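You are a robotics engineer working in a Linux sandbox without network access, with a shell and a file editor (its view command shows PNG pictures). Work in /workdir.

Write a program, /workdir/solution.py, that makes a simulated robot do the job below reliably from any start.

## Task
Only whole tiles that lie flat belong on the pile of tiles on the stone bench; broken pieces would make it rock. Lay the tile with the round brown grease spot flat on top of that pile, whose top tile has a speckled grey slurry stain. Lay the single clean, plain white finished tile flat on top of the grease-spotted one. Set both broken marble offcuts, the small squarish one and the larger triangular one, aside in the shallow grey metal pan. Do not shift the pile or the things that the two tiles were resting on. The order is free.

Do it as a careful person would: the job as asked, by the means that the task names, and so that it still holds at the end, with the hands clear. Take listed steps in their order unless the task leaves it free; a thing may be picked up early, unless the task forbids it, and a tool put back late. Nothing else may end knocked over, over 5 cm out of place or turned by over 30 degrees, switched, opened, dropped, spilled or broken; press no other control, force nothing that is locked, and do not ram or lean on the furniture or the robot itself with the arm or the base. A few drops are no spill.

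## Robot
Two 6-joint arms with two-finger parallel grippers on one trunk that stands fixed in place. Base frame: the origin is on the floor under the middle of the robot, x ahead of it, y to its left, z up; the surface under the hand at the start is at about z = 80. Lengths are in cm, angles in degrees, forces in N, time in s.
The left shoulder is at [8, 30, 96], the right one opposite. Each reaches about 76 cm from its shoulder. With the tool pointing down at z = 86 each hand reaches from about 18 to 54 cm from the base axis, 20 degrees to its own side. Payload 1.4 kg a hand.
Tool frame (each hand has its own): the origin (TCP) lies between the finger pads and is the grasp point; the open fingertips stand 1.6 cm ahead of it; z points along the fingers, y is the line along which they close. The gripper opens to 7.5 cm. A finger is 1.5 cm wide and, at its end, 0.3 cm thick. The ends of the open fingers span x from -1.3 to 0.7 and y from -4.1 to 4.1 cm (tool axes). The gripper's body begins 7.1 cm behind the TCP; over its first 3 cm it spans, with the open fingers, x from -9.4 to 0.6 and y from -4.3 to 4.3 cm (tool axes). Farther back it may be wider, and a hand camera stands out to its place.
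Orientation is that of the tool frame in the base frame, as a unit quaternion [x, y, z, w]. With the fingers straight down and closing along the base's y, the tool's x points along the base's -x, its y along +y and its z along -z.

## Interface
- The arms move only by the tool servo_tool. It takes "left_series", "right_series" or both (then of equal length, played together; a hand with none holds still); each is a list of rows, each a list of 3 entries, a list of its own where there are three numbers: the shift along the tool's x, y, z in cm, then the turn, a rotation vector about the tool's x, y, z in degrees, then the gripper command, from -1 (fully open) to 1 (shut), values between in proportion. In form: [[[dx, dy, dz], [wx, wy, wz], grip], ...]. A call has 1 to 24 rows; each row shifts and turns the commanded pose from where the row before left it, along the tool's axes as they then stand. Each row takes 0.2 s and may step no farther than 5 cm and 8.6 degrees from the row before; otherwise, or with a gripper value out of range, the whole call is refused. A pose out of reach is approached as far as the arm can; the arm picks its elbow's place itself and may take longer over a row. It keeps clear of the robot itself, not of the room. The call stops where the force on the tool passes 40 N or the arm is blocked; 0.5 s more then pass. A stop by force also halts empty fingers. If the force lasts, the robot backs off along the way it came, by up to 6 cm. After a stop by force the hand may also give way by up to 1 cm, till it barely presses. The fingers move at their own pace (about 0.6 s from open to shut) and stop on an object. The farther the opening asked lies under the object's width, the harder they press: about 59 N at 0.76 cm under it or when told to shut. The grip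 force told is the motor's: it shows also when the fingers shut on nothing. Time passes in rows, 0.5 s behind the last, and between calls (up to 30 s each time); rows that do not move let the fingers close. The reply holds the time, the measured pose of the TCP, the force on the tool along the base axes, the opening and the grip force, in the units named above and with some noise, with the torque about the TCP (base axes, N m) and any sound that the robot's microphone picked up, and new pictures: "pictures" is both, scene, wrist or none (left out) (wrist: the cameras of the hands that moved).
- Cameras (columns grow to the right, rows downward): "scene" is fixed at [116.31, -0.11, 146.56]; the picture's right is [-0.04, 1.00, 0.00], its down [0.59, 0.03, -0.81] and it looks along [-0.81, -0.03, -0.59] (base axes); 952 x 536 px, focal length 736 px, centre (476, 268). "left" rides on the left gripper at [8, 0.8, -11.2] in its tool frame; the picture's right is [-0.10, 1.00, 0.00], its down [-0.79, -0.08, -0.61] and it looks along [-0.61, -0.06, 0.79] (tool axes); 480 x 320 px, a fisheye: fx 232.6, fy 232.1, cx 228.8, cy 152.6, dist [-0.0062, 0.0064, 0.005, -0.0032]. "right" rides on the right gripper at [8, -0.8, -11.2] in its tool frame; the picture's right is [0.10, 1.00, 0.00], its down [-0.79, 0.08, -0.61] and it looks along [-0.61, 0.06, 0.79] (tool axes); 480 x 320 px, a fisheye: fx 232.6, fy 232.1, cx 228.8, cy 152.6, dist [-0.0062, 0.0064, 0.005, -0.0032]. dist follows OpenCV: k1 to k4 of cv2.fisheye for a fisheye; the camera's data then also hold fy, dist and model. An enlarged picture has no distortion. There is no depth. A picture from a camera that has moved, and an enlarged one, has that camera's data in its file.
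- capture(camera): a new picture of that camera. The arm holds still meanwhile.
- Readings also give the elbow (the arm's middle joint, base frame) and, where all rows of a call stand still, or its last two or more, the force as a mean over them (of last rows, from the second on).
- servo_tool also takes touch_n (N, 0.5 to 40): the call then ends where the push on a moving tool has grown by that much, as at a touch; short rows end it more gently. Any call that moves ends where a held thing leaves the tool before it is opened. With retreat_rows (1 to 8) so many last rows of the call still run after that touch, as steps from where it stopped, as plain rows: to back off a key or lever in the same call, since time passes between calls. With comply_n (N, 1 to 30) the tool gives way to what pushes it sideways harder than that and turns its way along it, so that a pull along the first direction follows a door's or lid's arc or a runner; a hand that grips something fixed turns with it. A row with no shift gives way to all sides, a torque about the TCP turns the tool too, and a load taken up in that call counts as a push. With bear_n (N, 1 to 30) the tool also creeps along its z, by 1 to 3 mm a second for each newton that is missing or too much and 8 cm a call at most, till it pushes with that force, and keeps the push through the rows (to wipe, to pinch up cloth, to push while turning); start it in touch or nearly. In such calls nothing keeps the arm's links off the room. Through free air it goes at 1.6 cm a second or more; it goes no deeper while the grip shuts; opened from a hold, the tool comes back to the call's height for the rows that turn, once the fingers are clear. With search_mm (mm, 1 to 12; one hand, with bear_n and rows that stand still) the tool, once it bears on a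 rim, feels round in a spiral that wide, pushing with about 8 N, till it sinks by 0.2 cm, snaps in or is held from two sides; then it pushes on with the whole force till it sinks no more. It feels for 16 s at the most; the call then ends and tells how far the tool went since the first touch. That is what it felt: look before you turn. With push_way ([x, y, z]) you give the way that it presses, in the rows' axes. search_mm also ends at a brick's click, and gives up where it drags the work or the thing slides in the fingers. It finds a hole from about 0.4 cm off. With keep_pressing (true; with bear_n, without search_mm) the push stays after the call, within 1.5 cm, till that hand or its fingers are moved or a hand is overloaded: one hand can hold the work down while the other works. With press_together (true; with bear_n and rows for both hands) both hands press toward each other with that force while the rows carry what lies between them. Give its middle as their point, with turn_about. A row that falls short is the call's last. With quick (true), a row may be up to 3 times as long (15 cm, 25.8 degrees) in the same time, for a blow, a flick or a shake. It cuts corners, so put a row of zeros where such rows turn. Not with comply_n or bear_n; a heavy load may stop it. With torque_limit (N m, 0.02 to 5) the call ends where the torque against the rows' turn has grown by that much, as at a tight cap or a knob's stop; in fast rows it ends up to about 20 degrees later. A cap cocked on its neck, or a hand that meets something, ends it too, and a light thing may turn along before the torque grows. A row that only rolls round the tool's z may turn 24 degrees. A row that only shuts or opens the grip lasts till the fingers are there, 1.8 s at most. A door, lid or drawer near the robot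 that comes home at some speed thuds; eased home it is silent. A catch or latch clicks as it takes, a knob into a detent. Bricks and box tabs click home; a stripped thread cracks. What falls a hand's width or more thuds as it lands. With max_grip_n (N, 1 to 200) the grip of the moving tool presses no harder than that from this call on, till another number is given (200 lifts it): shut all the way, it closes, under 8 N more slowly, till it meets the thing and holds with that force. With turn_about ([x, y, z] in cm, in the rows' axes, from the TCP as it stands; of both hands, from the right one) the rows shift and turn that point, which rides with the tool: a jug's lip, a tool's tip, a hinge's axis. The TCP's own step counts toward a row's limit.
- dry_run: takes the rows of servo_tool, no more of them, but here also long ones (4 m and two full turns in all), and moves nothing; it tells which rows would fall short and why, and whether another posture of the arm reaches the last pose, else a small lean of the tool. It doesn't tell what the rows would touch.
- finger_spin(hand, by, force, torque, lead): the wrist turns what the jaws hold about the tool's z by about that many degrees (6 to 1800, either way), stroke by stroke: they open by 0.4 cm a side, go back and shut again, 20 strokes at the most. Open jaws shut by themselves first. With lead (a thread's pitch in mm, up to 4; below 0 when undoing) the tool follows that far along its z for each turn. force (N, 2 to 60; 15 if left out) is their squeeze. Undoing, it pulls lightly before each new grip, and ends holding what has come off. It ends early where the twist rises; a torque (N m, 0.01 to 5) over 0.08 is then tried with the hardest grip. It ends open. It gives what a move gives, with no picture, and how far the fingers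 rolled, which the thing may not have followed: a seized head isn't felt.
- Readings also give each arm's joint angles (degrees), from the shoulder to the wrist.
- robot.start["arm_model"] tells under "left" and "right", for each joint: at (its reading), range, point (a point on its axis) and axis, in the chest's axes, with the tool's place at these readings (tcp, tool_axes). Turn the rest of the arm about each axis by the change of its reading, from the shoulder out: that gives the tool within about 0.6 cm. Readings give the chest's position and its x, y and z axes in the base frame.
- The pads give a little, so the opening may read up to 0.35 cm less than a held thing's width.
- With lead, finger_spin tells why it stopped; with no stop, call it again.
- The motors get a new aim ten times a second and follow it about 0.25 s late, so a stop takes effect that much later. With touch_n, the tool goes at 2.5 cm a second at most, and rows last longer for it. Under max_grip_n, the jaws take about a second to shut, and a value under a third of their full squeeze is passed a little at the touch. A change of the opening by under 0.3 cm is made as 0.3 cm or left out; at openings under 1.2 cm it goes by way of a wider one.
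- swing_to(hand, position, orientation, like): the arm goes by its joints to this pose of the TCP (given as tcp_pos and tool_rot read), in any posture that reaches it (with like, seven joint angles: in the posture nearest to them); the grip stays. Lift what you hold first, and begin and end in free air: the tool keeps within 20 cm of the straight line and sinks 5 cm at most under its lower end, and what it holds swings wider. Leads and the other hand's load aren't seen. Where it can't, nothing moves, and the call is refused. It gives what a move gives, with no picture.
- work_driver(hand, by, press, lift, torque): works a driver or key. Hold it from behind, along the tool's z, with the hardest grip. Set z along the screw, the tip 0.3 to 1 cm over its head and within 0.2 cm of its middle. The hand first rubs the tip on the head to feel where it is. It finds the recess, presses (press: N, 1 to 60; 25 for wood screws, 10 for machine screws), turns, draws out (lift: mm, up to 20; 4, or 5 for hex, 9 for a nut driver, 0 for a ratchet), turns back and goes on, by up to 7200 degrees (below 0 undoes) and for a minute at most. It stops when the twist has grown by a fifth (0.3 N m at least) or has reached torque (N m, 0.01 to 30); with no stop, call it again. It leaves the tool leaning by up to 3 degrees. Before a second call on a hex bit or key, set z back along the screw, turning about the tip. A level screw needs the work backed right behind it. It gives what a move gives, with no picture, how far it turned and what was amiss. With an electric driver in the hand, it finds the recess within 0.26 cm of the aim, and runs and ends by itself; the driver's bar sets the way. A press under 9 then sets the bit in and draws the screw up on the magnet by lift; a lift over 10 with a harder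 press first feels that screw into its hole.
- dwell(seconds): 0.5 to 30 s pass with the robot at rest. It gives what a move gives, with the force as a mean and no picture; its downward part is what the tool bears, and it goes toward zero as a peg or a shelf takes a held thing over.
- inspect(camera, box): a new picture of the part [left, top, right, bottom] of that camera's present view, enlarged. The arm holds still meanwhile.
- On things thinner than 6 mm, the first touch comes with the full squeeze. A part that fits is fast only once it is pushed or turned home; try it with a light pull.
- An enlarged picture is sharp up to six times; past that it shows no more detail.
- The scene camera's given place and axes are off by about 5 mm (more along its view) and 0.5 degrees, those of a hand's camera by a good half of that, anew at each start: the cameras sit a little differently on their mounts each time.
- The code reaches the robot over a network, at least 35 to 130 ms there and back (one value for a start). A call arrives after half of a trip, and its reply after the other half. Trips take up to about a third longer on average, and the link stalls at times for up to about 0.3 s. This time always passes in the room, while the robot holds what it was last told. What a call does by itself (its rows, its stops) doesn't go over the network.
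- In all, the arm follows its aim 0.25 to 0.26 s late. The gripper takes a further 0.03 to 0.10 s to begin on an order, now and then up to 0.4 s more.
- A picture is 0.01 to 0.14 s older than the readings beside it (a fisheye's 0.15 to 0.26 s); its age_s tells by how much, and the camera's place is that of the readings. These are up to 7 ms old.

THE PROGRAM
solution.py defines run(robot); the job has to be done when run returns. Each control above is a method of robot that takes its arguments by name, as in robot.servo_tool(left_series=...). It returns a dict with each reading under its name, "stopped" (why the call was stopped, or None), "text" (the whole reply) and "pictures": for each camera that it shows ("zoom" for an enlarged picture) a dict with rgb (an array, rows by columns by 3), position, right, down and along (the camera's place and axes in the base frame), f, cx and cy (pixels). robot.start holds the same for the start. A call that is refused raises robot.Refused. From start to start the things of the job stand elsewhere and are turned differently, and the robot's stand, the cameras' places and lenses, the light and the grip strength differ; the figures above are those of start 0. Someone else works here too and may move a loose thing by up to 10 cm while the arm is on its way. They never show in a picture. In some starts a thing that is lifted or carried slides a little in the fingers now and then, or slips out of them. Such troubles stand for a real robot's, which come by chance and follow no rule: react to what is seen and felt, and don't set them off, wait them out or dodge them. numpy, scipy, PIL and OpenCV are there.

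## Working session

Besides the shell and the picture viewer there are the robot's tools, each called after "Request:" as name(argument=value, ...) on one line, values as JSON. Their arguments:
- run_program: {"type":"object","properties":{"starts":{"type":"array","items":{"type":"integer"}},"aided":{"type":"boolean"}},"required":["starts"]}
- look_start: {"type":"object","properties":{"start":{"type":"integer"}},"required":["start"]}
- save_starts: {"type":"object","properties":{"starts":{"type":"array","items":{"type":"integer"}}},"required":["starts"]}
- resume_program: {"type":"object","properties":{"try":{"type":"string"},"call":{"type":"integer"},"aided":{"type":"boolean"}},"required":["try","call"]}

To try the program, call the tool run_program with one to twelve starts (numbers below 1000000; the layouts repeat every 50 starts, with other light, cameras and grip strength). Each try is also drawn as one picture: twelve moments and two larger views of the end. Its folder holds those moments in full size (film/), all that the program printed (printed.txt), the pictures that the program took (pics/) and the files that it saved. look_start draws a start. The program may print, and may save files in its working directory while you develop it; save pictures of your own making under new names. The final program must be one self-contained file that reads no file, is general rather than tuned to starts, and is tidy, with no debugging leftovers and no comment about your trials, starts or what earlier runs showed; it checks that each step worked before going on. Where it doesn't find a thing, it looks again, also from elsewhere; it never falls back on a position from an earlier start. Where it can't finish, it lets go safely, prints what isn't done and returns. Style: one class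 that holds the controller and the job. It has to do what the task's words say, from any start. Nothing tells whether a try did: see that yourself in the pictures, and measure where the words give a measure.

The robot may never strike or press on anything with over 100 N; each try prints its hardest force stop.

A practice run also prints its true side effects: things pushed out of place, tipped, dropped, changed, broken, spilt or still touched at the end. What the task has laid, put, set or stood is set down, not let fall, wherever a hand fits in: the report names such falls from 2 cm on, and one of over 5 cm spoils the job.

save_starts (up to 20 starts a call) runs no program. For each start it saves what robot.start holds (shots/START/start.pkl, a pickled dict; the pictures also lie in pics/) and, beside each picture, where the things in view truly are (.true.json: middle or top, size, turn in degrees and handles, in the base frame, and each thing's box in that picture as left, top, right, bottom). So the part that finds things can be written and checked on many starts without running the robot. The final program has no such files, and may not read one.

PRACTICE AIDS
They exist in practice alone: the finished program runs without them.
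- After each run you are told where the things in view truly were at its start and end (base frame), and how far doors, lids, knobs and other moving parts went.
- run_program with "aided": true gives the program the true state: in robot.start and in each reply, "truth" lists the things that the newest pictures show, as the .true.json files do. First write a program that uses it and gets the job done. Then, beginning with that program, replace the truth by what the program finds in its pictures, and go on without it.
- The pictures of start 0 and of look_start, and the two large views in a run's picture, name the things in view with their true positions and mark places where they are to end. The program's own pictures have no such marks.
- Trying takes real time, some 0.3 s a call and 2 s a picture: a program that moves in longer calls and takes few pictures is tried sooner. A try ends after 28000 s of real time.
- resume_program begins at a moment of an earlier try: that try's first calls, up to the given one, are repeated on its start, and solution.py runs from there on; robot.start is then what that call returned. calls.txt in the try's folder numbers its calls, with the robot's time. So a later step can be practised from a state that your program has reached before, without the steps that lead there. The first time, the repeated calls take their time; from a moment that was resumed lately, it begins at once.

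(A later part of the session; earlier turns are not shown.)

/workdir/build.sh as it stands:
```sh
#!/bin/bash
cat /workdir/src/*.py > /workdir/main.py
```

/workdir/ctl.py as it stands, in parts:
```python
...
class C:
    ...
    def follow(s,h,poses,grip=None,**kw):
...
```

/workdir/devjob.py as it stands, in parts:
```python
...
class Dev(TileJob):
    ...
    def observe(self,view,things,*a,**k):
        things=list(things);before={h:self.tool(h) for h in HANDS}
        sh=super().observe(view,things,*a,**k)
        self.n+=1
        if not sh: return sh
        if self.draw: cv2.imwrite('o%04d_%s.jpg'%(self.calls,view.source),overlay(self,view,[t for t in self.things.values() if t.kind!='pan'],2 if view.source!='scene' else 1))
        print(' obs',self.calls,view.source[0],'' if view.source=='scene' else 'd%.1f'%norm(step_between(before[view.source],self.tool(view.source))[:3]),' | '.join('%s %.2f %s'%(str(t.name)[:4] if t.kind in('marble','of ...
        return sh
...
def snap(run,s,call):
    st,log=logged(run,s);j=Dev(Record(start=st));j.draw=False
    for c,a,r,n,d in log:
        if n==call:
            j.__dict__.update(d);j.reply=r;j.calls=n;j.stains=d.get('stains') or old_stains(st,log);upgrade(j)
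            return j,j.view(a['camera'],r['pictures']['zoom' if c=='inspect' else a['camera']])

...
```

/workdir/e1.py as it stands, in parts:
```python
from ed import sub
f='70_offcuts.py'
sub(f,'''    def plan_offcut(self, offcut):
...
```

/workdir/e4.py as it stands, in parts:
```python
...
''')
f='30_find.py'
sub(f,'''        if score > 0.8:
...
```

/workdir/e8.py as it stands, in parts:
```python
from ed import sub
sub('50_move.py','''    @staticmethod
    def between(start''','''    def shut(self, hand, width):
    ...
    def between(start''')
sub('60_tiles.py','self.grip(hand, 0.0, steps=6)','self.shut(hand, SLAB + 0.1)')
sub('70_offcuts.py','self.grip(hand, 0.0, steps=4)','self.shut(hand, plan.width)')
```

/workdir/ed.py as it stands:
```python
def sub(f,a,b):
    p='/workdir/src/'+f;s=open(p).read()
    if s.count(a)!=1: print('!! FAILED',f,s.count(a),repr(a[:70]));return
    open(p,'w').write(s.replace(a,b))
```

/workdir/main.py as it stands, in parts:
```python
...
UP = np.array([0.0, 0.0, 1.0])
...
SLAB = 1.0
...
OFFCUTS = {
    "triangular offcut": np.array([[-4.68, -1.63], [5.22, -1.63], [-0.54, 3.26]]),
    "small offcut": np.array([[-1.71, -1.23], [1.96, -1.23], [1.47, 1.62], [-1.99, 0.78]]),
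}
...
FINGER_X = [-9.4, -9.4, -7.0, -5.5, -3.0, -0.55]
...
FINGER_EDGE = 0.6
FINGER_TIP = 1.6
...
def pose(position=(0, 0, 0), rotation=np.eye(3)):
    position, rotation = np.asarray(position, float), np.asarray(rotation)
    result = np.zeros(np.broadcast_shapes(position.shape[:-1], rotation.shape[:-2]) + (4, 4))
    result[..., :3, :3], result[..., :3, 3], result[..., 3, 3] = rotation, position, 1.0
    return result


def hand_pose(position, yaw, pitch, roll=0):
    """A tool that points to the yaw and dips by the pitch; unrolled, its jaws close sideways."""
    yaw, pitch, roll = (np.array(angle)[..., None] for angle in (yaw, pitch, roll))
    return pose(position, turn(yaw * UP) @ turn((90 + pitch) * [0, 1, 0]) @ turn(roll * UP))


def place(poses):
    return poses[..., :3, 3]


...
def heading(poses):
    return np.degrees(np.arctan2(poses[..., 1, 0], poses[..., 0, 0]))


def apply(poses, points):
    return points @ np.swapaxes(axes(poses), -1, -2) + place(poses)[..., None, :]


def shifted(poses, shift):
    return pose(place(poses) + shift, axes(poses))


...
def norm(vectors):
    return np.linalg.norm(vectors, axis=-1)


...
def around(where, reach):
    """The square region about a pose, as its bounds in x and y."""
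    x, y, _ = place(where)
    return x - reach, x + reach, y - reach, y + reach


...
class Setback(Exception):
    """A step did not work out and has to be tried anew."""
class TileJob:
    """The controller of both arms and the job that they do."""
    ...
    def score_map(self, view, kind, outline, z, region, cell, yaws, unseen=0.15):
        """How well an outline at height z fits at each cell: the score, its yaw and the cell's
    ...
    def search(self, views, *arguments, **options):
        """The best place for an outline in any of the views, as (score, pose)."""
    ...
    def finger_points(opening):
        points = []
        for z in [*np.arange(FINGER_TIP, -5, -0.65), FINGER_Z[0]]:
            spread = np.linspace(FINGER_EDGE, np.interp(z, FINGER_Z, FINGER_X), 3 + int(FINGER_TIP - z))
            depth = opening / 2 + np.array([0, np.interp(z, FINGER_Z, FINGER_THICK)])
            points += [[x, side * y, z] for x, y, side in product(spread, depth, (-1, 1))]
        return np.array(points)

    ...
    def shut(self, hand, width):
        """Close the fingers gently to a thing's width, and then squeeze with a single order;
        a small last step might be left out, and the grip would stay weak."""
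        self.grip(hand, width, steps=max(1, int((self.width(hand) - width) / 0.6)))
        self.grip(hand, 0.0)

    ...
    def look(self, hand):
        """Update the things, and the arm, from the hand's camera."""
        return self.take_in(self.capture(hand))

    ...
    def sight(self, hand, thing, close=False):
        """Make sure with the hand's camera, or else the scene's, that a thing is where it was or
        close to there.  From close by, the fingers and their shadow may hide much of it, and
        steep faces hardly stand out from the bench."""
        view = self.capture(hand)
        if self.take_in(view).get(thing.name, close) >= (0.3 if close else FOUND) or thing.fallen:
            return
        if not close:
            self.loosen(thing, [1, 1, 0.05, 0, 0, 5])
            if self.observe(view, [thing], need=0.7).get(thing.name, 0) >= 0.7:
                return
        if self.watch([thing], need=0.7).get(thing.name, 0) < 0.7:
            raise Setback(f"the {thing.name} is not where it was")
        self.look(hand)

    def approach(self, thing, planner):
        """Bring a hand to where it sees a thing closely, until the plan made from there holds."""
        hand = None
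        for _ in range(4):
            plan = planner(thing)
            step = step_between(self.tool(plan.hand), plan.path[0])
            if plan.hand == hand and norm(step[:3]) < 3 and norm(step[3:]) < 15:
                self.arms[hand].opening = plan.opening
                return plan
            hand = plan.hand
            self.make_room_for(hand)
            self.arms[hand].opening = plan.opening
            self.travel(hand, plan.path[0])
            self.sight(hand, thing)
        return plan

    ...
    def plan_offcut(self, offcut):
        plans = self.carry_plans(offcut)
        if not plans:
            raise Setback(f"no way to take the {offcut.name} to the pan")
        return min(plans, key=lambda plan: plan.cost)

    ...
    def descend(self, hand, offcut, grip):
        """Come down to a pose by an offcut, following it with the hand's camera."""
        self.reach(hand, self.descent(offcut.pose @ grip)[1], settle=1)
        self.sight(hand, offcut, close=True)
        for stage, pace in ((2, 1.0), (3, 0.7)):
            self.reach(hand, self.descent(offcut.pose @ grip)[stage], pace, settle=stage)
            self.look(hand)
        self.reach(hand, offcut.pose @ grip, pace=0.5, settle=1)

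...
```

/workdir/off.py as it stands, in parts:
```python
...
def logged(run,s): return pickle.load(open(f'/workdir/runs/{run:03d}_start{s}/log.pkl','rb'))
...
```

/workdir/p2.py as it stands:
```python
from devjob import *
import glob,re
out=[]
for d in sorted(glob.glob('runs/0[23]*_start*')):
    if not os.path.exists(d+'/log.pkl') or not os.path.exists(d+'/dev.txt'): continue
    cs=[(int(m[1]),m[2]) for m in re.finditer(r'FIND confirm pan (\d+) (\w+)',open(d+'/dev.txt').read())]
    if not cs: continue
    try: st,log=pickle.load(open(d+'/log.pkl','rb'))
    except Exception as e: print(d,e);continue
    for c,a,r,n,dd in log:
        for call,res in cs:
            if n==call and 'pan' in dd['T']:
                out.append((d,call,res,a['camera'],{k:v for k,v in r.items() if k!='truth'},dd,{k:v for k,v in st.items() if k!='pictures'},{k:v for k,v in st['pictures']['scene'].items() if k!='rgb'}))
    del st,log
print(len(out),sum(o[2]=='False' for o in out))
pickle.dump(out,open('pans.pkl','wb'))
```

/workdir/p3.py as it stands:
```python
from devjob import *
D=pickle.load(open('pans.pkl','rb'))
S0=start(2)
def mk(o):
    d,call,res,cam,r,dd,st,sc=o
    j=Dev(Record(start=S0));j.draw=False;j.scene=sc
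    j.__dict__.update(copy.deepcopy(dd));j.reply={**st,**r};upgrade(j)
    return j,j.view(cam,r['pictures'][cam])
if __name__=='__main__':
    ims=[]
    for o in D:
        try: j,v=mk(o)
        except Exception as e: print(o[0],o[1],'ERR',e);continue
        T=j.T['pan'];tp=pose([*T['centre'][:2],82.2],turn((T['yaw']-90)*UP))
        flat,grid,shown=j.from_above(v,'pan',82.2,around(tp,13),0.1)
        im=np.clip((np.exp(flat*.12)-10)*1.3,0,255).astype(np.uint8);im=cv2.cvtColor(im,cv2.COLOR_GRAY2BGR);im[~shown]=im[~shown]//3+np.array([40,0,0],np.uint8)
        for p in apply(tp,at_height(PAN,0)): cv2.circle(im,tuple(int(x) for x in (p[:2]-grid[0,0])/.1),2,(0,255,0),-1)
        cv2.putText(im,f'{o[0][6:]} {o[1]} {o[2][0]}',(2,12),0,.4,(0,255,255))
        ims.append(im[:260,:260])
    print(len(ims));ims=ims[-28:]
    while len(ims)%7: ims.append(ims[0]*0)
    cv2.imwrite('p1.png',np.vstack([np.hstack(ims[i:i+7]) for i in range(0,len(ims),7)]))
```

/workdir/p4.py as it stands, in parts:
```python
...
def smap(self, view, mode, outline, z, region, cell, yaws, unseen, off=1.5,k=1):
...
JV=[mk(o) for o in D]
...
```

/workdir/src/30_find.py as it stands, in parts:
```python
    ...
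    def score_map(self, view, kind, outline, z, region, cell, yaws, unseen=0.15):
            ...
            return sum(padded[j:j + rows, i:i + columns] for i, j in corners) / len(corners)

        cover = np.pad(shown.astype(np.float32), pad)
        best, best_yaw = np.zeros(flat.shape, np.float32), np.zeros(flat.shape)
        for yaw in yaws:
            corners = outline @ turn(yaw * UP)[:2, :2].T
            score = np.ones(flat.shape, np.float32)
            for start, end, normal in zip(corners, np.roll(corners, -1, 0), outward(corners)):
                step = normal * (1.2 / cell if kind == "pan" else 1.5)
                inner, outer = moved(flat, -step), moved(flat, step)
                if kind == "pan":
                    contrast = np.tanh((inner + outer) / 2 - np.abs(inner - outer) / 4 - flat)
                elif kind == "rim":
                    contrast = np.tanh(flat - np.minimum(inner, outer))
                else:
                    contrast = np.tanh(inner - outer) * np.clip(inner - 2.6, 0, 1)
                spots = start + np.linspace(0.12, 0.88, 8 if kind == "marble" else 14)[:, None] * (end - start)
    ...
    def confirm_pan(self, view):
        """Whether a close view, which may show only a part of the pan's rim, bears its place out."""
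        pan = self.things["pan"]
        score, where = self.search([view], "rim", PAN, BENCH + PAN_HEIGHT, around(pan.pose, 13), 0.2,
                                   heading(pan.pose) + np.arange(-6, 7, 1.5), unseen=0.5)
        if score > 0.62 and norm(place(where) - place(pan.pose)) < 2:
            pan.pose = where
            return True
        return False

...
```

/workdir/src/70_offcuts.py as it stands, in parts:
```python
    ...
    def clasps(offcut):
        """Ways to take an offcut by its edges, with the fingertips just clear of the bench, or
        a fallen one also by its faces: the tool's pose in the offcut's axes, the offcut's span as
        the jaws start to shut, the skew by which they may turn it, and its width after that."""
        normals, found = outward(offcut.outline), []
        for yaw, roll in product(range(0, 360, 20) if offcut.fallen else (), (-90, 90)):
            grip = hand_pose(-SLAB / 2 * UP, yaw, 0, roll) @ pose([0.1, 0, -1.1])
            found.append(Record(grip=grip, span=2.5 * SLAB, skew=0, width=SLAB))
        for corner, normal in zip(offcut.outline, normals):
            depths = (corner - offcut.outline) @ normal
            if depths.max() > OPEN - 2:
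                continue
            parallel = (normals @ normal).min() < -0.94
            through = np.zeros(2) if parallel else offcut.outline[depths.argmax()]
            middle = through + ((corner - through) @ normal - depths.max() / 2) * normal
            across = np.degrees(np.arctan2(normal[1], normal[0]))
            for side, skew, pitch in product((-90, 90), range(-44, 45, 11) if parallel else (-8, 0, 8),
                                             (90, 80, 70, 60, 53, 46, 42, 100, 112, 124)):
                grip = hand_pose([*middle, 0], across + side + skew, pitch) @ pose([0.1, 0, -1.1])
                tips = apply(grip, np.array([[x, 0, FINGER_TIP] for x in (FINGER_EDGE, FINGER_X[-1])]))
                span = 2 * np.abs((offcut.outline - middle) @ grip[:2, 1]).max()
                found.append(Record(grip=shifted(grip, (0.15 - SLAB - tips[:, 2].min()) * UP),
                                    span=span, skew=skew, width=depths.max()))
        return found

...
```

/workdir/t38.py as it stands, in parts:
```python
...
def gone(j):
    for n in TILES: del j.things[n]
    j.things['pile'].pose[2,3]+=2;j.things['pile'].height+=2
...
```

View /workdir/p1.png

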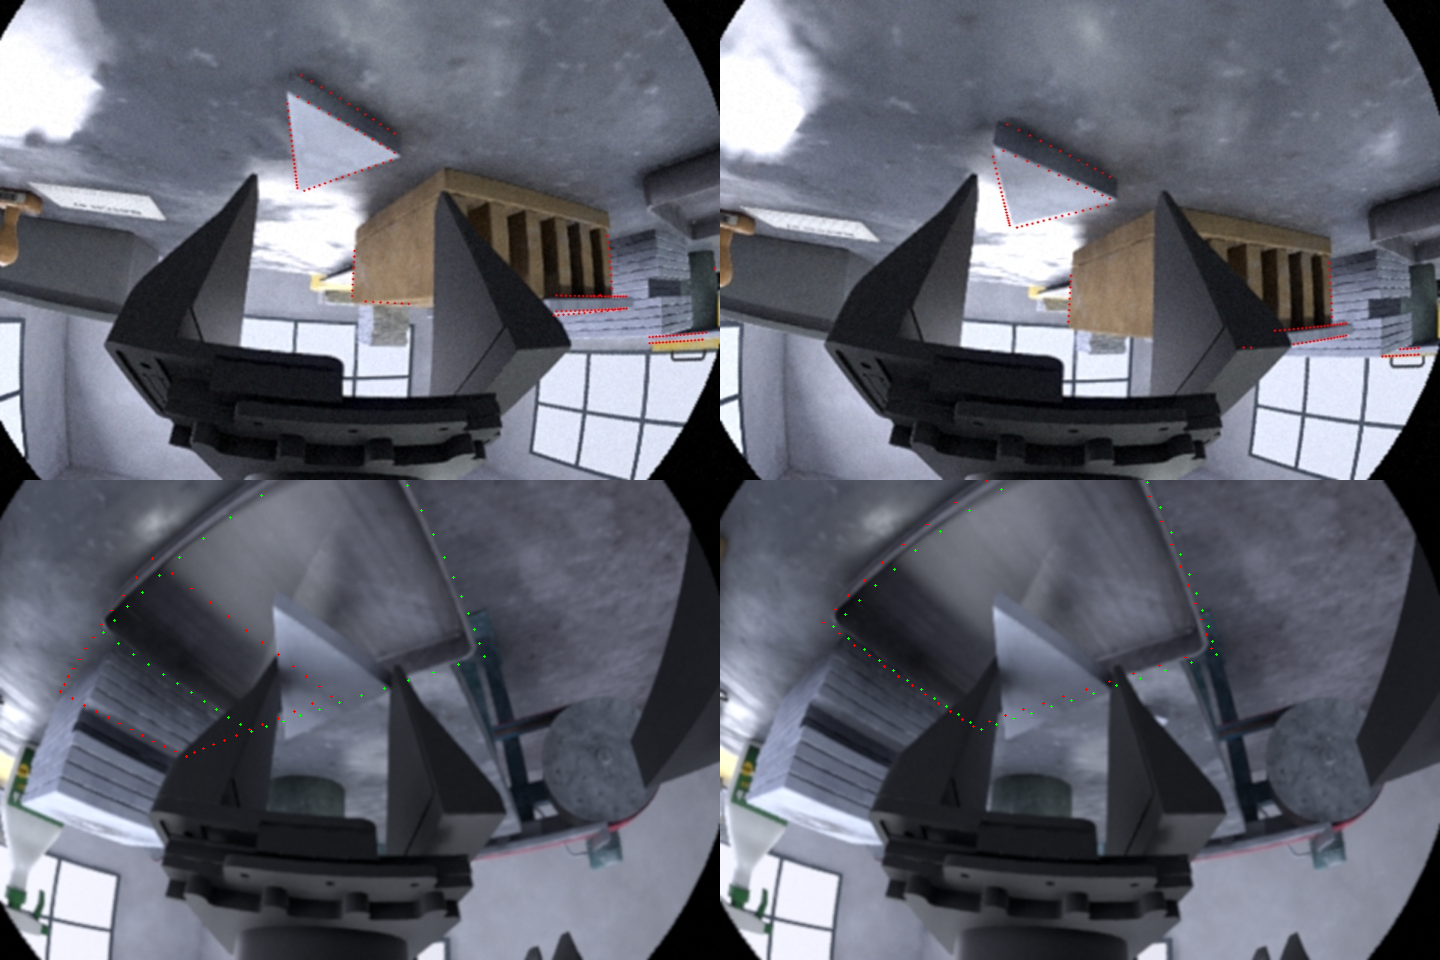

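```bash
cd /workdir && sed -i "s/runs\/0\[23\]\*_start\*/runs\/0[234]*_start*/" p2.py && timeout 500 python p2.py && cat > p8.py <<'E'
from p4 import *
rng=np.random.default_rng(0)
def ev2(name,f):
    pos=[];neg=[]
    for (j,v),o in zip(JV,D):
        pan=j.things['pan'];sc,yw,pl=f(j,v,around(pan.pose,13),heading(pan.pose)+np.arange(-6,7,1.5))
        d=norm(pl[...,:2]-place(pan.pose)[:2]);pos.append((sc[d<2].max(),sc[d<2].max()-sc.max()))
        for k in range(12):
            a=rng.uniform(0,6.3);p=np.array(j.T['pan']['centre'][:2])+rng.uniform(4,10)*np.array([np.cos(a),np.sin(a)]);d=norm(pl[...,:2]-p)
            neg.append((sc[d<2].max(),sc[d<2].max()-sc.max()))
    pos,neg=np.array(pos),np.array(neg)
    print(name,'pos',np.sort(pos[:,0])[:4],np.sort(pos[:,1])[:4],'neg',np.percentile(neg[:,0],[50,90,99]),np.percentile(neg[:,1],[50,90,98,100]))
def both(j,v,R,Y,off,k,w):
    a=smap(j,v,'max',PAN,82.2,R,.2,Y,.5,off,k);b=j.score_map(v,'pan',PAN,81.1,R,.2,Y,unseen=.5)
    return a[0]**(1-w)*maximum_filter(b[0],7)**w,a[1],a[2]
ev2('rim',lambda j,v,R,Y:smap(j,v,'max',PAN,82.2,R,.2,Y,.5,1.5,1))
ev2('rim2',lambda j,v,R,Y:smap(j,v,'max',PAN,82.2,R,.2,Y,.5,2,1))
ev2('rim k1.5',lambda j,v,R,Y:smap(j,v,'max',PAN,82.2,R,.2,Y,.5,1.5,1.5))
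ev2('rim un.4',lambda j,v,R,Y:smap(j,v,'max',PAN,82.2,R,.2,Y,.4,1.5,1))
ev2('both',lambda j,v,R,Y:both(j,v,R,Y,1.5,1,.4))
E
timeout 500 python p8.py
```

```text
71 9
rim pos [0.56 0.62 0.64 0.64] [-0.03 -0.02  0.    0.  ] neg [0.5  0.58 0.67] [-0.25 -0.15 -0.09 -0.02]
rim2 pos [0.63 0.66 0.66 0.71] [0. 0. 0. 0.] neg [0.53 0.61 0.69] [-0.25 -0.16 -0.09 -0.03]
rim k1.5 pos [0.64 0.68 0.7  0.71] [0. 0. 0. 0.] neg [0.55 0.63 0.72] [-0.25 -0.15 -0.08 -0.02]
rim un.4 pos [0.52 0.58 0.59 0.62] [0. 0. 0. 0.] neg [0.44 0.53 0.61] [-0.28 -0.17 -0.08 -0.02]
both pos [0.4  0.53 0.55 0.56] [-0.14 -0.03 -0.02 -0.01] neg [0.44 0.53 0.6 ] [-0.28 -0.17 -0.09 -0.04]
```

```bash
cd /workdir && timeout 200 python - <<'E'
from devjob import *
st,log=logged(41,210)
for c,a,r,n,d in log:
    if n in(37,44,56,60,77,78): print(n,d['T']['triangular offcut']['centre'],d['T']['triangular offcut']['yaw'])
j,v=snap(41,210,37);j.observe(v,[j.things['triangular offcut']]);t=j.things['triangular offcut'];p=j.plan_offcut(t)
print(p.hand,p.skew,p.width,p.span,p.opening,p.cost,'\n',p.grip)
for side in(-1,1):
    pts=j.finger_points(p.width);pts=apply(p.grip,pts[pts[:,1]*side>0]);print(side,pts[pts[:,2]<0])
E
```

```text
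37 [51.1, -29.1, 80.5] 13.0
44 [51.1, -29.1, 80.5] 13.0
77 [56.7, -27.6, 80.5] -15.0
78 [56.7, -27.6, 80.5] -15.0
 obs 37 r d0.3 tria 1.00 [-0.33 -1.43 -0.01]/-0.6
right 8 4.889999999506061 6.445684980184496 7.5 44.05843512280599 
 [[-0.86 -0.14  0.5  -1.17]
 [-0.12  0.99  0.07  0.73]
 [-0.5   0.   -0.87  0.84]
 [ 0.    0.    0.    1.  ]]
-1 [[-0.55 -1.66 -0.85]
 [-0.51 -1.95 -0.85]
 [-0.06 -1.59 -0.56]
 [-0.02 -1.88 -0.56]
 [ 0.43 -1.52 -0.28]
 [ 0.48 -1.81 -0.28]
 [-0.87 -1.7  -0.29]
 [-0.82 -2.1  -0.29]]
1 [[-1.23  3.19 -0.85]
 [-1.27  3.48 -0.85]
 [-0.74  3.26 -0.56]
 [-0.78  3.55 -0.56]
 [-0.25  3.33 -0.28]
 [-0.29  3.62 -0.28]
 [-1.55  3.14 -0.29]
 [-1.61  3.54 -0.29]]
```

```bash
cd /workdir && timeout 200 python - <<'E'
import glob,re,numpy as np
R=[]
for f in sorted(glob.glob('runs/0[234]*_start*/dev.txt')):
    cur=None
    for l in open(f):
        if l.startswith('## take_offcut'): cur=l.split("'")[1][:4];seq=[];continue
        if cur and (l.startswith(' grip') or l.startswith('Setback')):
            if l.startswith(' grip') and len(seq)>=2: R.append((min(s for s,e in seq[-2:]),f.split('/')[1],cur,seq[-3:]))
            cur=None
        if cur and l.startswith(' obs'):
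            m=re.search(cur+r' (\d\.\d\d) \[([^\]]*)\]',l)
            if m: seq.append((float(m[1]),round(float(np.linalg.norm(np.array(m[2].split(),float))),1)))
R.sort()
print(len(R))
for r in R[:22]: print(r)
E
```

```text
111
(0.0, '041_start206', 'tria', [(1.0, 1.8), (0.0, 8.9), (0.02, 8.9)])
(0.36, '041_start210', 'tria', [(0.98, 1.5), (0.7, 1.5), (0.36, 1.4)])
(0.41, '036_start0', 'tria', [(0.82, 0.5), (0.64, 0.5), (0.41, 0.5)])
(0.47, '034_start107', 'smal', [(1.0, 0.4), (0.97, 0.4), (0.47, 0.3)])
(0.53, '023_start26', 'smal', [(0.69, 0.5), (0.53, 0.5), (0.53, 0.5)])
(0.56, '023_start24', 'smal', [(1.0, 0.8), (0.94, 0.8), (0.56, 0.8)])
(0.56, '039_start153', 'smal', [(1.0, 0.4), (1.0, 0.4), (0.56, 0.4)])
(0.57, '023_start15', 'smal', [(1.0, 0.6), (0.75, 0.6), (0.57, 0.6)])
(0.57, '030_start34', 'tria', [(0.89, 0.2), (0.74, 0.2), (0.57, 0.2)])
(0.65, '023_start20', 'smal', [(0.94, 0.3), (0.91, 0.3), (0.65, 0.3)])
(0.66, '023_start27', 'smal', [(0.91, 0.4), (0.75, 0.4), (0.66, 0.4)])
(0.68, '039_start152', 'smal', [(0.75, 0.5), (0.75, 0.5), (0.68, 0.5)])
(0.69, '041_start212', 'smal', [(1.0, 0.4), (0.91, 0.4), (0.69, 0.4)])
(0.72, '023_start29', 'tria', [(0.98, 0.3), (0.84, 0.2), (0.72, 0.2)])
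(0.72, '030_start36', 'smal', [(1.0, 0.6), (0.93, 0.6), (0.72, 0.6)])
(0.72, '039_start158', 'smal', [(1.0, 0.5), (1.0, 0.5), (0.72, 0.5)])
(0.75, '030_start33', 'smal', [(0.88, 0.3), (0.88, 0.3), (0.75, 0.3)])
(0.75, '033_start107', 'smal', [(0.85, 0.4), (0.85, 0.4), (0.75, 0.4)])
(0.77, '039_start161', 'smal', [(0.97, 0.3), (0.97, 0.3), (0.77, 0.3)])
(0.78, '022_start11', 'smal', [(0.75, 0.4), (0.88, 0.5), (0.78, 0.5)])
(0.78, '041_start212', 'smal', [(0.97, 0.5), (0.78, 0.5), (0.83, 0.5)])
(0.79, '030_start39', 'tria', [(1.0, 1.3), (1.0, 1.3), (0.79, 1.3)])
```

```bash
cd /workdir && timeout 200 python - <<'E'
import glob,re,numpy as np
R=[]
for f in sorted(glob.glob('runs/0[234]*_start*/dev.txt')):
    cur=None
    for l in open(f):
        if l.startswith('## take_tile'): cur=l.split("'")[1][:4];seq=[];continue
        if cur and (l.startswith(' grip') or l.startswith('Setback')):
            if l.startswith(' grip') and len(seq)>=2: R.append((seq[-1][0],f.split('/')[1],cur,seq[-3:]))
            cur=None
        if cur and l.startswith(' obs'):
            m=re.search(cur+r' (\d\.\d\d) \[([^\]]*)\]',l)
            if m: seq.append((float(m[1]),round(float(np.linalg.norm(np.array(m[2].split(),float))),1)))
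R.sort()
print(len(R))
for r in R[:8]: print(r)
E
python - <<'E'
import sys;sys.path.insert(0,'/workdir')
from ed import sub
sub('30_find.py','step = normal * (1.2 / cell if kind == "pan" else 1.5)','step = normal * {"pan": 1.2 / cell, "rim": 2, "marble": 1.5}[kind]')
sub('30_find.py','if score > 0.62 and norm','if score > 0.58 and norm')
sub('70_offcuts.py','''            through = np.zeros(2) if parallel else offcut.outline[depths.argmax()]
            middle = through + ((corner - through) @ normal - depths.max() / 2) * normal
''','''            through = np.zeros(2) if parallel else offcut.outline[depths.argmax()]
''')
sub('70_offcuts.py','''                grip = hand_pose([*middle, 0], across + side + skew, pitch) @ pose([0.1, 0, -1.1])
                tips = apply(grip, np.array([[x, 0, FINGER_TIP] for x in (FINGER_EDGE, FINGER_X[-1])]))
                span = 2 * np.abs((offcut.outline - middle) @ grip[:2, 1]).max()
                found.append(Record(grip=shifted(grip, (0.15 - SLAB - tips[:, 2].min()) * UP),
                                    span=span, skew=skew, width=depths.max()))
''','''                grip = hand_pose([*through, 0], across + side + skew, pitch)
                spread = (offcut.outline - through) @ grip[:2, 1]
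                grip = grip @ pose([0.1, (spread.min() + spread.max()) / 2, -1.1])
                tips = apply(grip, np.array([[x, 0, FINGER_TIP] for x in (FINGER_EDGE, FINGER_X[-1])]))
                found.append(Record(grip=shifted(grip, (0.15 - SLAB - tips[:, 2].min()) * UP),
                                    span=np.ptp(spread), skew=skew, width=depths.max()))
''')
E
./build.sh; timeout 100 python - <<'E'
from devjob import *
for name,ol in OFFCUTS.items():
    cs=TileJob.clasps(Record(outline=ol,fallen=False));print(name,len(cs))
    if len(ol)==3:
        for c in cs[:30]+cs[40:50]:
            pts=TileJob.finger_points(c.width);pts=apply(c.grip,pts);lo=pts[(pts[:,2]<0)&(pts[:,1]>1)]
            print(c.skew,'pitch %.0f'%np.degrees(np.arctan2(-c.grip[2,2],-c.grip[2,0])),'span %.1f'%c.span,'x-apex',np.round([lo[:,0].min()+.54,lo[:,0].mean()+.54,lo[:,0].max()+.54],2))
E
```

```text
108
(0.48, '028_start1', 'grea', [(0.76, 0.9), (0.74, 0.9), (0.48, 0.8)])
(0.51, '041_start206', 'grea', [(0.77, 0.9), (0.59, 0.9), (0.51, 0.9)])
(0.52, '030_start37', 'grea', [(0.71, 0.6), (0.7, 0.6), (0.52, 0.6)])
(0.53, '028_start33', 'fini', [(0.9, 0.8), (0.99, 0.7), (0.53, 0.6)])
(0.53, '028_start33', 'grea', [(0.71, 0.9), (0.92, 1.0), (0.53, 1.0)])
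(0.55, '037_start0', 'grea', [(0.8, 0.3), (0.62, 0.3), (0.55, 0.3)])
(0.57, '041_start213', 'grea', [(0.98, 0.8), (0.61, 0.8), (0.57, 0.8)])
(0.58, '028_start6', 'grea', [(1.0, 0.8), (0.71, 0.6), (0.58, 0.6)])
triangular offcut 60
-8 pitch 90 span 5.4 x-apex [-1.09 -0.04  0.71]
-8 pitch 80 span 5.4 x-apex [-0.56  0.12  0.73]
-8 pitch 70 span 5.4 x-apex [-0.62  0.12  0.72]
-8 pitch 60 span 5.4 x-apex [-0.67  0.05  0.69]
-8 pitch 53 span 5.4 x-apex [-0.69 -0.    0.66]
-8 pitch 46 span 5.4 x-apex [-0.7  -0.05  0.62]
-8 pitch 42 span 5.4 x-apex [-0.32  0.11  0.59]
-8 pitch 100 span 5.4 x-apex [-1.1  -0.01  0.77]
-8 pitch 112 span 5.4 x-apex [-1.87 -0.38  0.83]
-8 pitch 124 span 5.4 x-apex [-10.99  -2.01   0.86]
0 pitch 90 span 4.9 x-apex [-1.06 -0.03  0.7 ]
0 pitch 80 span 4.9 x-apex [-0.53  0.13  0.72]
0 pitch 70 span 4.9 x-apex [-0.59  0.14  0.71]
0 pitch 60 span 4.9 x-apex [-0.64  0.06  0.68]
0 pitch 53 span 4.9 x-apex [-0.66  0.01  0.65]
0 pitch 46 span 4.9 x-apex [-0.67 -0.04  0.61]
0 pitch 42 span 4.9 x-apex [-0.29  0.13  0.58]
0 pitch 100 span 4.9 x-apex [-1.07  0.    0.78]
0 pitch 112 span 4.9 x-apex [-1.85 -0.37  0.84]
0 pitch 124 span 4.9 x-apex [-11.07  -2.04   0.86]
8 pitch 90 span 5.6 x-apex [-1.06  0.    0.75]
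8 pitch 80 span 5.6 x-apex [-0.51  0.16  0.76]
8 pitch 70 span 5.6 x-apex [-0.58  0.17  0.75]
8 pitch 60 span 5.6 x-apex [-0.62  0.09  0.73]
8 pitch 53 span 5.6 x-apex [-0.64  0.04  0.7 ]
8 pitch 46 span 5.6 x-apex [-0.65 -0.01  0.65]
8 pitch 42 span 5.6 x-apex [-0.27  0.16  0.63]
8 pitch 100 span 5.6 x-apex [-1.07  0.03  0.82]
8 pitch 112 span 5.6 x-apex [-1.85 -0.34  0.88]
8 pitch 124 span 5.6 x-apex [-11.23  -2.01   0.9 ]
0 pitch 90 span 4.9 x-apex [-0.7   0.03  1.06]
0 pitch 80 span 4.9 x-apex [-0.72 -0.13  0.53]
0 pitch 70 span 4.9 x-apex [-0.71 -0.14  0.59]
0 pitch 60 span 4.9 x-apex [-0.68 -0.06  0.64]
0 pitch 53 span 4.9 x-apex [-0.65 -0.01  0.66]
0 pitch 46 span 4.9 x-apex [-0.61  0.04  0.67]
0 pitch 42 span 4.9 x-apex [-0.58 -0.13  0.29]
0 pitch 100 span 4.9 x-apex [-0.78 -0.    1.07]
0 pitch 112 span 4.9 x-apex [-0.84  0.37  1.85]
0 pitch 124 span 4.9 x-apex [-0.86  2.04 11.07]
small offcut 720
```

```bash
cd /workdir && python - <<'E'
from ed import sub
sub('50_move.py','''    def approach(self, thing, planner):''','''    def follow(self, hand, thing):
        """Look from so close that little of a thing may show; if hardly any does, it has gone."""
        if self.look(hand).get(thing.name, 1) < 0.2 and not thing.fallen:
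            raise Setback(f"the {thing.name} is not where it was")

    def approach(self, thing, planner):''')
sub('70_offcuts.py','''pace, settle=stage)
            self.look(hand)''','''pace, settle=stage)
            self.follow(hand, offcut)''')
sub('60_tiles.py','''        self.look(hand)
        self.shut(hand, SLAB + 0.1)''','''        self.follow(hand, tile)
        self.shut(hand, SLAB + 0.1)''')
E
./build.sh; awk 'length>120' main.py; grep -E "FIND|Setb|^##|STOP" runs/041_start218/dev.txt | cut -c1-120 | sed -n 4,30p; rm -f pans.pkl
```

```text
## bring 34 t=27 ['triangular offcut']
## take_offcut 34 t=27 ['triangular offcut']
FIND confirm pan 59 True [-0.3 -0.   0. ]/-0.5
## set_offcut_down 59 t=90 ['triangular offcut']
## bring 71 t=102 ['small offcut']
## take_offcut 71 t=102 ['small offcut']
Setback: no way to take the small offcut to the pan
## review 72 t=105 []
FIND pan 99 9 True [-0.25  0.6   0.  ]/1.0
## bring 99 t=132 ['grease-spotted tile']
## take_tile 99 t=132 ['grease-spotted tile']
## lay_tile 118 t=166 ['grease-spotted tile']
## release_tile 135 t=180 ['grease-spotted tile', np.float64(91.75117993936135), np.float64(0.0)]
## push_tile 150 t=196 ['grease-spotted tile']
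## bring 165 t=212 ['finished tile']
## take_tile 165 t=212 ['finished tile']
## lay_tile 184 t=243 ['finished tile']
## release_tile 202 t=258 ['finished tile', np.float64(92.73965931491786), np.float64(0.0)]
## push_tile 216 t=272 ['finished tile']
## bring 231 t=288 ['small offcut']
## take_offcut 231 t=288 ['small offcut']
FIND confirm pan 258 True [0.15 0.2  0.  ]/-0.5
## set_offcut_down 258 t=318 ['small offcut']
## review 270 t=330 []
FIND pan 297 9 True [-0.25  0.35  0.  ]/4.0
```

Request:
run_program(starts=[260,220,221,222,223,224,225,226], aided=true)

```text
start 260: the program ran to its end; ended at 347 s after 272 calls; force stops 0; side effects: none; picture: runs/042_start260/film.png
truly, at the start (base frame, cm): grease-spotted tile middle [58.5, -10.2, 87.5], turned 90.0 degrees; slurry-stained tile middle [59.0, 10.0, 90.5], turned 90.0 degrees; finished tile middle [56.4, 32.5, 93.0], turned 90.0 degrees; marble offcut middle [35.5, 11.8, 80.5], turned -115.0 degrees; settling pan middle [40.3, -3.1, 81.1], turned -6.0 degrees; marble offcut middle [51.1, -29.1, 80.5], turned 13.0 degrees; spare polishing wheel middle [56.5, 32.9, 86.2], turned 90.0 degrees; drying rack middle [59.0, -15.0, 83.5], turned 90.0 degrees; raw tile middle [59.0, 10.0, 89.5], turned 90.0 degrees; raw tile middle [59.0, 10.0, 88.5], turned 90.0 degrees; raw tile middle [59.0, 10.0, 87.5], turned 90.0 degrees; raw tile middle [59.0, 10.0, 84.5], turned 90.0 degrees; raw tile middle [59.0, 10.0, 83.5], turned 90.0 degrees; raw tile middle [59.0, 10.0, 82.5], turned 90.0 degrees; raw tile middle [59.0, 10.0, 81.5], turned 90.0 degrees; raw tile middle [60.5, 10.0, 86.5], turned 90.0 degrees
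truly, at the end (base frame, cm): grease-spotted tile middle [59.1, 9.9, 91.4], turned 90.0 degrees; slurry-stained tile middle [59.2, 10.0, 90.4], turned 90.0 degrees; finished tile middle [58.9, 9.9, 92.4], turned 90.0 degrees; marble offcut middle [38.5, -7.3, 80.9], turned -111.0 degrees; settling pan middle [40.3, -3.1, 81.1], turned -6.0 degrees; marble offcut middle [41.6, -1.5, 80.9], turned -47.0 degrees; spare polishing wheel middle [56.5, 32.9, 86.3], turned 90.0 degrees; batch card middle [68.0, -48.0, 80.1], turned -90.0 degrees
truly, parts that move: bench scale tare button slides from 0 (shut) to 2 (open) mm: -0 at the start, -0 to -0 on the way, -0 at the end
Done.
END calls 272 t=347 cpu 64

start 220: the program ran to its end; ended at 350 s after 277 calls; force stops 0; side effects: none; picture: runs/042_start220/film.png
truly, at the start (base frame, cm): grease-spotted tile middle [53.5, -10.2, 87.5], turned 90.0 degrees; slurry-stained tile middle [54.0, 10.0, 90.5], turned 90.0 degrees; finished tile middle [51.4, 32.5, 93.0], turned 90.0 degrees; marble offcut middle [38.2, 10.6, 80.5], turned -159.0 degrees; settling pan middle [37.0, -4.0, 81.1], turned 180.0 degrees; marble offcut middle [38.7, -27.3, 80.5], turned -83.0 degrees; spare polishing wheel middle [51.5, 32.9, 86.2], turned 90.0 degrees; drying rack middle [54.0, -15.0, 83.5], turned 90.0 degrees; batch card middle [63.0, -48.0, 80.1], turned -90.0 degrees; raw tile middle [54.0, 10.0, 88.5], turned 90.0 degrees; raw tile middle [54.0, 10.0, 89.5], turned 90.0 degrees; raw tile middle [54.0, 10.0, 87.5], turned 90.0 degrees; raw tile middle [54.0, 10.0, 84.5], turned 90.0 degrees; raw tile middle [54.0, 10.0, 83.5], turned 90.0 degrees; raw tile middle [54.0, 10.0, 82.5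], turned 90.0 degrees; raw tile middle [54.0, 10.0, 81.5], turned 90.0 degrees
truly, at the end (base frame, cm): grease-spotted tile middle [53.7, 10.4, 91.4], turned 90.0 degrees; slurry-stained tile middle [54.2, 10.0, 90.4], turned 90.0 degrees; finished tile middle [52.9, 10.2, 92.4], turned 90.0 degrees; marble offcut middle [38.4, -0.4, 80.9], turned -138.0 degrees; settling pan middle [37.0, -4.0, 81.1], turned -180.0 degrees; marble offcut middle [35.8, -6.1, 80.9], turned 146.0 degrees; spare polishing wheel middle [51.5, 32.9, 86.3], turned 90.0 degrees; batch card middle [63.0, -48.0, 80.1], turned -90.0 degrees; rubber stamp middle [64.0, -59.0, 83.9], turned -90.0 degrees; drying rack middle [54.0, -15.0, 83.5], turned 90.0 degrees; raw tile middle [54.1, 10.0, 89.4], turned 90.0 degrees; raw tile middle [54.1, 10.0, 88.5], turned 90.0 degrees; raw tile middle [54.1, 10.0, 87.5], turned 90.0 degrees
   STOPPED 206 stopped in row 2 (left hand): the held thing left the tool; the commanded pose is now the measured one
Done.
END calls 277 t=350 cpu 64

start 221: the program ran to its end; ended at 364 s after 296 calls; force stops 0; side effects: marble offcut was let fall 4 cm into its place; picture: runs/042_start221/film.png
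truly, at the start (base frame, cm): grease-spotted tile middle [53.5, -15.2, 87.5], turned 90.0 degrees; slurry-stained tile middle [54.0, 5.0, 90.5], turned 90.0 degrees; finished tile middle [51.4, 27.5, 93.0], turned 90.0 degrees; marble offcut middle [38.6, 6.5, 80.5], turned -13.0 degrees; settling pan middle [37.0, -9.0, 81.1], turned 180.0 degrees; marble offcut middle [39.1, -37.5, 80.5], turned 124.0 degrees; drying rack middle [54.0, -20.0, 83.5], turned 90.0 degrees; spare polishing wheel middle [51.5, 27.9, 86.2], turned 90.0 degrees; batch card middle [63.0, -53.0, 80.1], turned -90.0 degrees; raw tile middle [54.0, 5.0, 88.5], turned 90.0 degrees; raw tile middle [54.0, 5.0, 89.5], turned 90.0 degrees; raw tile middle [54.0, 5.0, 87.5], turned 90.0 degrees; raw tile middle [54.0, 5.0, 84.5], turned 90.0 degrees; raw tile middle [54.0, 5.0, 83.5], turned 90.0 degrees; raw tile middle [54.0, 5.0, 82.5], turned 90.0 degrees; raw tile middle [54.0, 5.0, 81.5], turned 90.0 degrees
truly, at the end (base frame, cm): grease-spotted tile middle [53.7, 4.9, 91.4], turned 91.0 degrees; slurry-stained tile middle [54.1, 5.0, 90.4], turned 90.0 degrees; finished tile middle [53.1, 5.3, 92.4], turned 90.0 degrees; marble offcut middle [36.9, -5.1, 80.9], turned 22.0 degrees; settling pan middle [37.0, -9.0, 81.1], turned -180.0 degrees; marble offcut middle [35.4, -10.3, 80.9], turned 136.0 degrees; spare polishing wheel middle [51.5, 27.9, 86.3], turned 90.0 degrees; drying rack middle [54.0, -20.0, 83.5], turned 90.0 degrees; batch card middle [63.0, -53.0, 80.1], turned -90.0 degrees; green belt button middle [63.0, 69.0, 88.2], slid to -0.0 (shut 0.0, open 0.5); rubber stamp middle [64.0, -64.0, 83.9], turned -90.0 degrees
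truly, parts that move: green belt button slides from 0 (shut) to 5 (open) mm: -0 at the start, -0 to -0 on the way, -0 at the end; bench scale tare button slides from 0 (shut) to 2 (open) mm: -0 at the start, -0 to -0 on the way, -0 at the end
   STOPPED 109 stopped in row 1 (left hand): the held thing left the tool; the commanded pose is now the measured one
Setback: the left hand was stopped: stopped in row 1 (left hand): the held thing left the tool; the commanded pose is now the measured one
   STOPPED 224 stopped in row 2 (left hand): the held thing left the tool; the commanded pose is now the measured one
Done.
END calls 296 t=364 cpu 75

start 222: the program ran to its end; ended at 317 s after 272 calls; force stops 0; side effects: none; picture: runs/042_start222/film.png
truly, at the start (base frame, cm): grease-spotted tile middle [63.5, -15.2, 87.5], turned 90.0 degrees; slurry-stained tile middle [64.0, 5.0, 90.5], turned 90.0 degrees; finished tile middle [61.4, 27.5, 93.0], turned 90.0 degrees; marble offcut middle [40.9, 4.7, 80.5], turned -54.0 degrees; settling pan middle [47.0, -9.0, 81.1], turned 180.0 degrees; marble offcut middle [42.9, -25.4, 80.5], turned 22.0 degrees; spare polishing wheel middle [61.5, 27.9, 86.2], turned 90.0 degrees; drying rack middle [64.0, -20.0, 83.5], turned 90.0 degrees; raw tile middle [64.0, 5.0, 88.5], turned 90.0 degrees; raw tile middle [64.0, 5.0, 89.5], turned 90.0 degrees; raw tile middle [64.0, 5.0, 87.5], turned 90.0 degrees; raw tile middle [64.0, 5.0, 84.5], turned 90.0 degrees; raw tile middle [64.0, 5.0, 83.5], turned 90.0 degrees; raw tile middle [64.0, 5.0, 82.5], turned 90.0 degrees; raw tile middle [64.0, 5.0, 81.5], turned 90.0 degrees; raw tile middle [64.0, 5.0, 80.5], turned 90.0 degrees
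truly, at the end (base frame, cm): grease-spotted tile middle [64.0, 5.3, 91.4], turned 89.0 degrees; slurry-stained tile middle [64.2, 5.0, 90.4], turned 90.0 degrees; finished tile middle [63.8, 5.2, 92.4], turned 89.0 degrees; marble offcut middle [47.2, -4.9, 80.9], turned -18.0 degrees; settling pan middle [47.0, -9.0, 81.1], turned 180.0 degrees; marble offcut middle [45.9, -11.4, 80.9], turned 22.0 degrees; spare polishing wheel middle [61.5, 27.9, 86.3], turned 90.0 degrees
Done.
END calls 272 t=317 cpu 64

start 223: the program ran to its end; ended at 327 s after 266 calls; force stops 0; side effects: none; picture: runs/042_start223/film.png
truly, at the start (base frame, cm): grease-spotted tile middle [58.5, -15.2, 87.5], turned 90.0 degrees; slurry-stained tile middle [59.0, 5.0, 90.5], turned 90.0 degrees; finished tile middle [56.4, 27.5, 93.0], turned 90.0 degrees; marble offcut middle [39.0, 19.2, 80.5], turned 57.0 degrees; settling pan middle [40.2, -15.0, 81.1], turned -1.0 degrees; marble offcut middle [49.6, -36.1, 80.5], turned 44.0 degrees; drying rack middle [59.0, -20.0, 83.5], turned 90.0 degrees; spare polishing wheel middle [56.5, 27.9, 86.2], turned 90.0 degrees; batch card middle [68.0, -53.0, 80.1], turned -90.0 degrees; raw tile middle [59.0, 5.0, 88.5], turned 90.0 degrees; raw tile middle [59.0, 5.0, 89.5], turned 90.0 degrees; raw tile middle [59.0, 5.0, 87.5], turned 90.0 degrees; raw tile middle [59.0, 5.0, 84.5], turned 90.0 degrees; raw tile middle [59.0, 5.0, 83.5], turned 90.0 degrees; raw tile middle [59.0, 5.0, 82.5], turned 90.0 degrees; raw tile middle [59.0, 5.0, 81.5], turned 90.0 degrees
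truly, at the end (base frame, cm): grease-spotted tile middle [58.8, 5.4, 91.4], turned 91.0 degrees; slurry-stained tile middle [59.2, 5.0, 90.4], turned 90.0 degrees; finished tile middle [58.4, 5.3, 92.4], turned 90.0 degrees; marble offcut middle [39.7, -11.0, 80.9], turned 70.0 degrees; settling pan middle [40.2, -15.0, 81.1], turned -1.0 degrees; marble offcut middle [39.2, -17.1, 80.9], turned 19.0 degrees; spare polishing wheel middle [56.5, 27.9, 86.3], turned 90.0 degrees; drying rack middle [59.0, -20.0, 83.5], turned 90.0 degrees; batch card middle [68.0, -53.0, 80.1], turned -90.0 degrees
truly, parts that move: bench scale tare button slides from 0 (shut) to 2 (open) mm: -0 at the start, -0 to -0 on the way, -0 at the end
Done.
END calls 266 t=327 cpu 64

start 224: the program ran to its end; ended at 338 s after 279 calls; force stops 0; side effects: none; picture: runs/042_start224/film.png
truly, at the start (base frame, cm): grease-spotted tile middle [63.5, -10.2, 87.5], turned 90.0 degrees; slurry-stained tile middle [64.0, 10.0, 90.5], turned 90.0 degrees; finished tile middle [61.4, 32.5, 93.0], turned 90.0 degrees; marble offcut middle [47.7, 13.2, 80.5], turned 175.0 degrees; settling pan middle [45.6, -6.2, 81.1], turned 96.0 degrees; marble offcut middle [45.5, -31.6, 80.5], turned 3.0 degrees; spare polishing wheel middle [61.5, 32.9, 86.2], turned 90.0 degrees; drying rack middle [64.0, -15.0, 83.5], turned 90.0 degrees; raw tile middle [64.0, 10.0, 88.5], turned 90.0 degrees; raw tile middle [64.0, 10.0, 89.5], turned 90.0 degrees; raw tile middle [64.0, 10.0, 87.5], turned 90.0 degrees; raw tile middle [64.0, 10.0, 84.5], turned 90.0 degrees; raw tile middle [64.0, 10.0, 83.5], turned 90.0 degrees; raw tile middle [64.0, 10.0, 82.5], turned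 90.0 degrees; raw tile middle [64.0, 10.0, 81.5], turned 90.0 degrees; raw tile middle [64.0, 10.0, 80.5], turned 90.0 degrees
truly, at the end (base frame, cm): grease-spotted tile middle [64.0, 9.7, 91.5], turned 89.0 degrees; slurry-stained tile middle [64.1, 10.0, 90.5], turned 90.0 degrees; finished tile middle [63.8, 9.3, 92.5], turned 89.0 degrees; marble offcut middle [48.6, -2.7, 80.9], turned 173.0 degrees; settling pan middle [45.7, -6.2, 81.1], turned 96.0 degrees; marble offcut middle [44.9, -6.0, 80.9], turned 4.0 degrees; spare polishing wheel middle [61.5, 32.9, 86.3], turned 90.0 degrees
Done.
END calls 279 t=338 cpu 63

start 225: the program ran to its end; ended at 407 s after 316 calls; force stops 0; side effects: none; picture: runs/042_start225/film.png
truly, at the start (base frame, cm): grease-spotted tile middle [63.5, -15.2, 87.5], turned 90.0 degrees; slurry-stained tile middle [64.0, 5.0, 90.5], turned 90.0 degrees; finished tile middle [61.4, 27.5, 93.0], turned 90.0 degrees; marble offcut middle [52.8, 5.0, 80.5], turned -110.0 degrees; settling pan middle [46.2, -8.0, 81.1], turned 2.0 degrees; marble offcut middle [54.5, -36.7, 80.5], turned -52.0 degrees; spare polishing wheel middle [61.5, 27.9, 86.2], turned 90.0 degrees; drying rack middle [64.0, -20.0, 83.5], turned 90.0 degrees; raw tile middle [64.0, 5.0, 88.5], turned 90.0 degrees; raw tile middle [64.0, 5.0, 89.5], turned 90.0 degrees; raw tile middle [64.0, 5.0, 87.5], turned 90.0 degrees; raw tile middle [64.0, 5.0, 84.5], turned 90.0 degrees; raw tile middle [64.0, 5.0, 83.5], turned 90.0 degrees; raw tile middle [64.0, 5.0, 82.5], turned 90.0 degrees; raw tile middle [64.0, 5.0, 81.5], turned 90.0 degrees; raw tile middle [64.0, 5.0, 80.5], turned 90.0 degrees
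truly, at the end (base frame, cm): grease-spotted tile middle [63.9, 4.2, 91.4], turned 90.0 degrees; slurry-stained tile middle [64.2, 5.0, 90.4], turned 90.0 degrees; finished tile middle [63.7, 4.0, 92.4], turned 90.0 degrees; marble offcut middle [44.9, -11.1, 80.9], turned -87.0 degrees; settling pan middle [46.2, -8.0, 81.1], turned 2.0 degrees; marble offcut middle [47.4, -6.0, 80.9], turned -40.0 degrees; spare polishing wheel middle [61.5, 27.9, 86.3], turned 90.0 degrees; drying rack middle [64.0, -20.0, 83.5], turned 90.0 degrees
truly, parts that move: bench scale tare button slides from 0 (shut) to 2 (open) mm: -0 at the start, -0 to -0 on the way, -0 at the end
   STOPPED 138 stopped in row 7 (right hand): the held thing left the tool; the commanded pose is now the measured one
Setback: the right hand was stopped: stopped in row 7 (right hand): the held thing left the tool; the commanded pose is now the measured one
Done.
END calls 316 t=407 cpu 72

start 226: the program ran to its end; ended at 412 s after 317 calls; force stops 0; side effects: none; picture: runs/042_start226/film.png
truly, at the start (base frame, cm): grease-spotted tile middle [58.5, -15.2, 87.5], turned 90.0 degrees; slurry-stained tile middle [59.0, 5.0, 90.5], turned 90.0 degrees; finished tile middle [56.4, 27.5, 93.0], turned 90.0 degrees; marble offcut middle [43.1, 19.2, 80.5], turned 69.0 degrees; settling pan middle [42.0, -9.0, 81.1], turned 180.0 degrees; marble offcut middle [44.1, -30.3, 80.5], turned -25.0 degrees; drying rack middle [59.0, -20.0, 83.5], turned 90.0 degrees; spare polishing wheel middle [56.5, 27.9, 86.2], turned 90.0 degrees; batch card middle [68.0, -53.0, 80.1], turned -90.0 degrees; raw tile middle [59.0, 5.0, 88.5], turned 90.0 degrees; raw tile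 middle [59.0, 5.0, 89.5], turned 90.0 degrees; raw tile middle [59.0, 5.0, 87.5], turned 90.0 degrees; raw tile middle [59.0, 5.0, 84.5], turned 90.0 degrees; raw tile middle [59.0, 5.0, 83.5], turned 90.0 degrees; raw tile middle [59.0, 5.0, 82.5], turned 90.0 degrees; raw tile middle [59.0, 5.0, 81.5], turned 90.0 degrees
truly, at the end (base frame, cm): grease-spotted tile middle [58.8, 5.1, 91.4], turned 90.0 degrees; slurry-stained tile middle [59.2, 5.0, 90.4], turned 90.0 degrees; finished tile middle [58.3, 5.0, 92.4], turned 90.0 degrees; marble offcut middle [40.8, -12.5, 80.9], turned -38.0 degrees; settling pan middle [42.0, -9.0, 81.1], turned -180.0 degrees; marble offcut middle [43.5, -7.7, 80.9], turned -38.0 degrees; spare polishing wheel middle [56.5, 27.9, 86.3], turned 90.0 degrees; drying rack middle [59.0, -20.0, 83.5], turned 90.0 degrees
   STOPPED 134 stopped in row 6 (right hand): the held thing left the tool; the commanded pose is now the measured one
Setback: the right hand was stopped: stopped in row 6 (right hand): the held thing left the tool; the commanded pose is now the measured one
Done.
END calls 317 t=412 cpu 76
```

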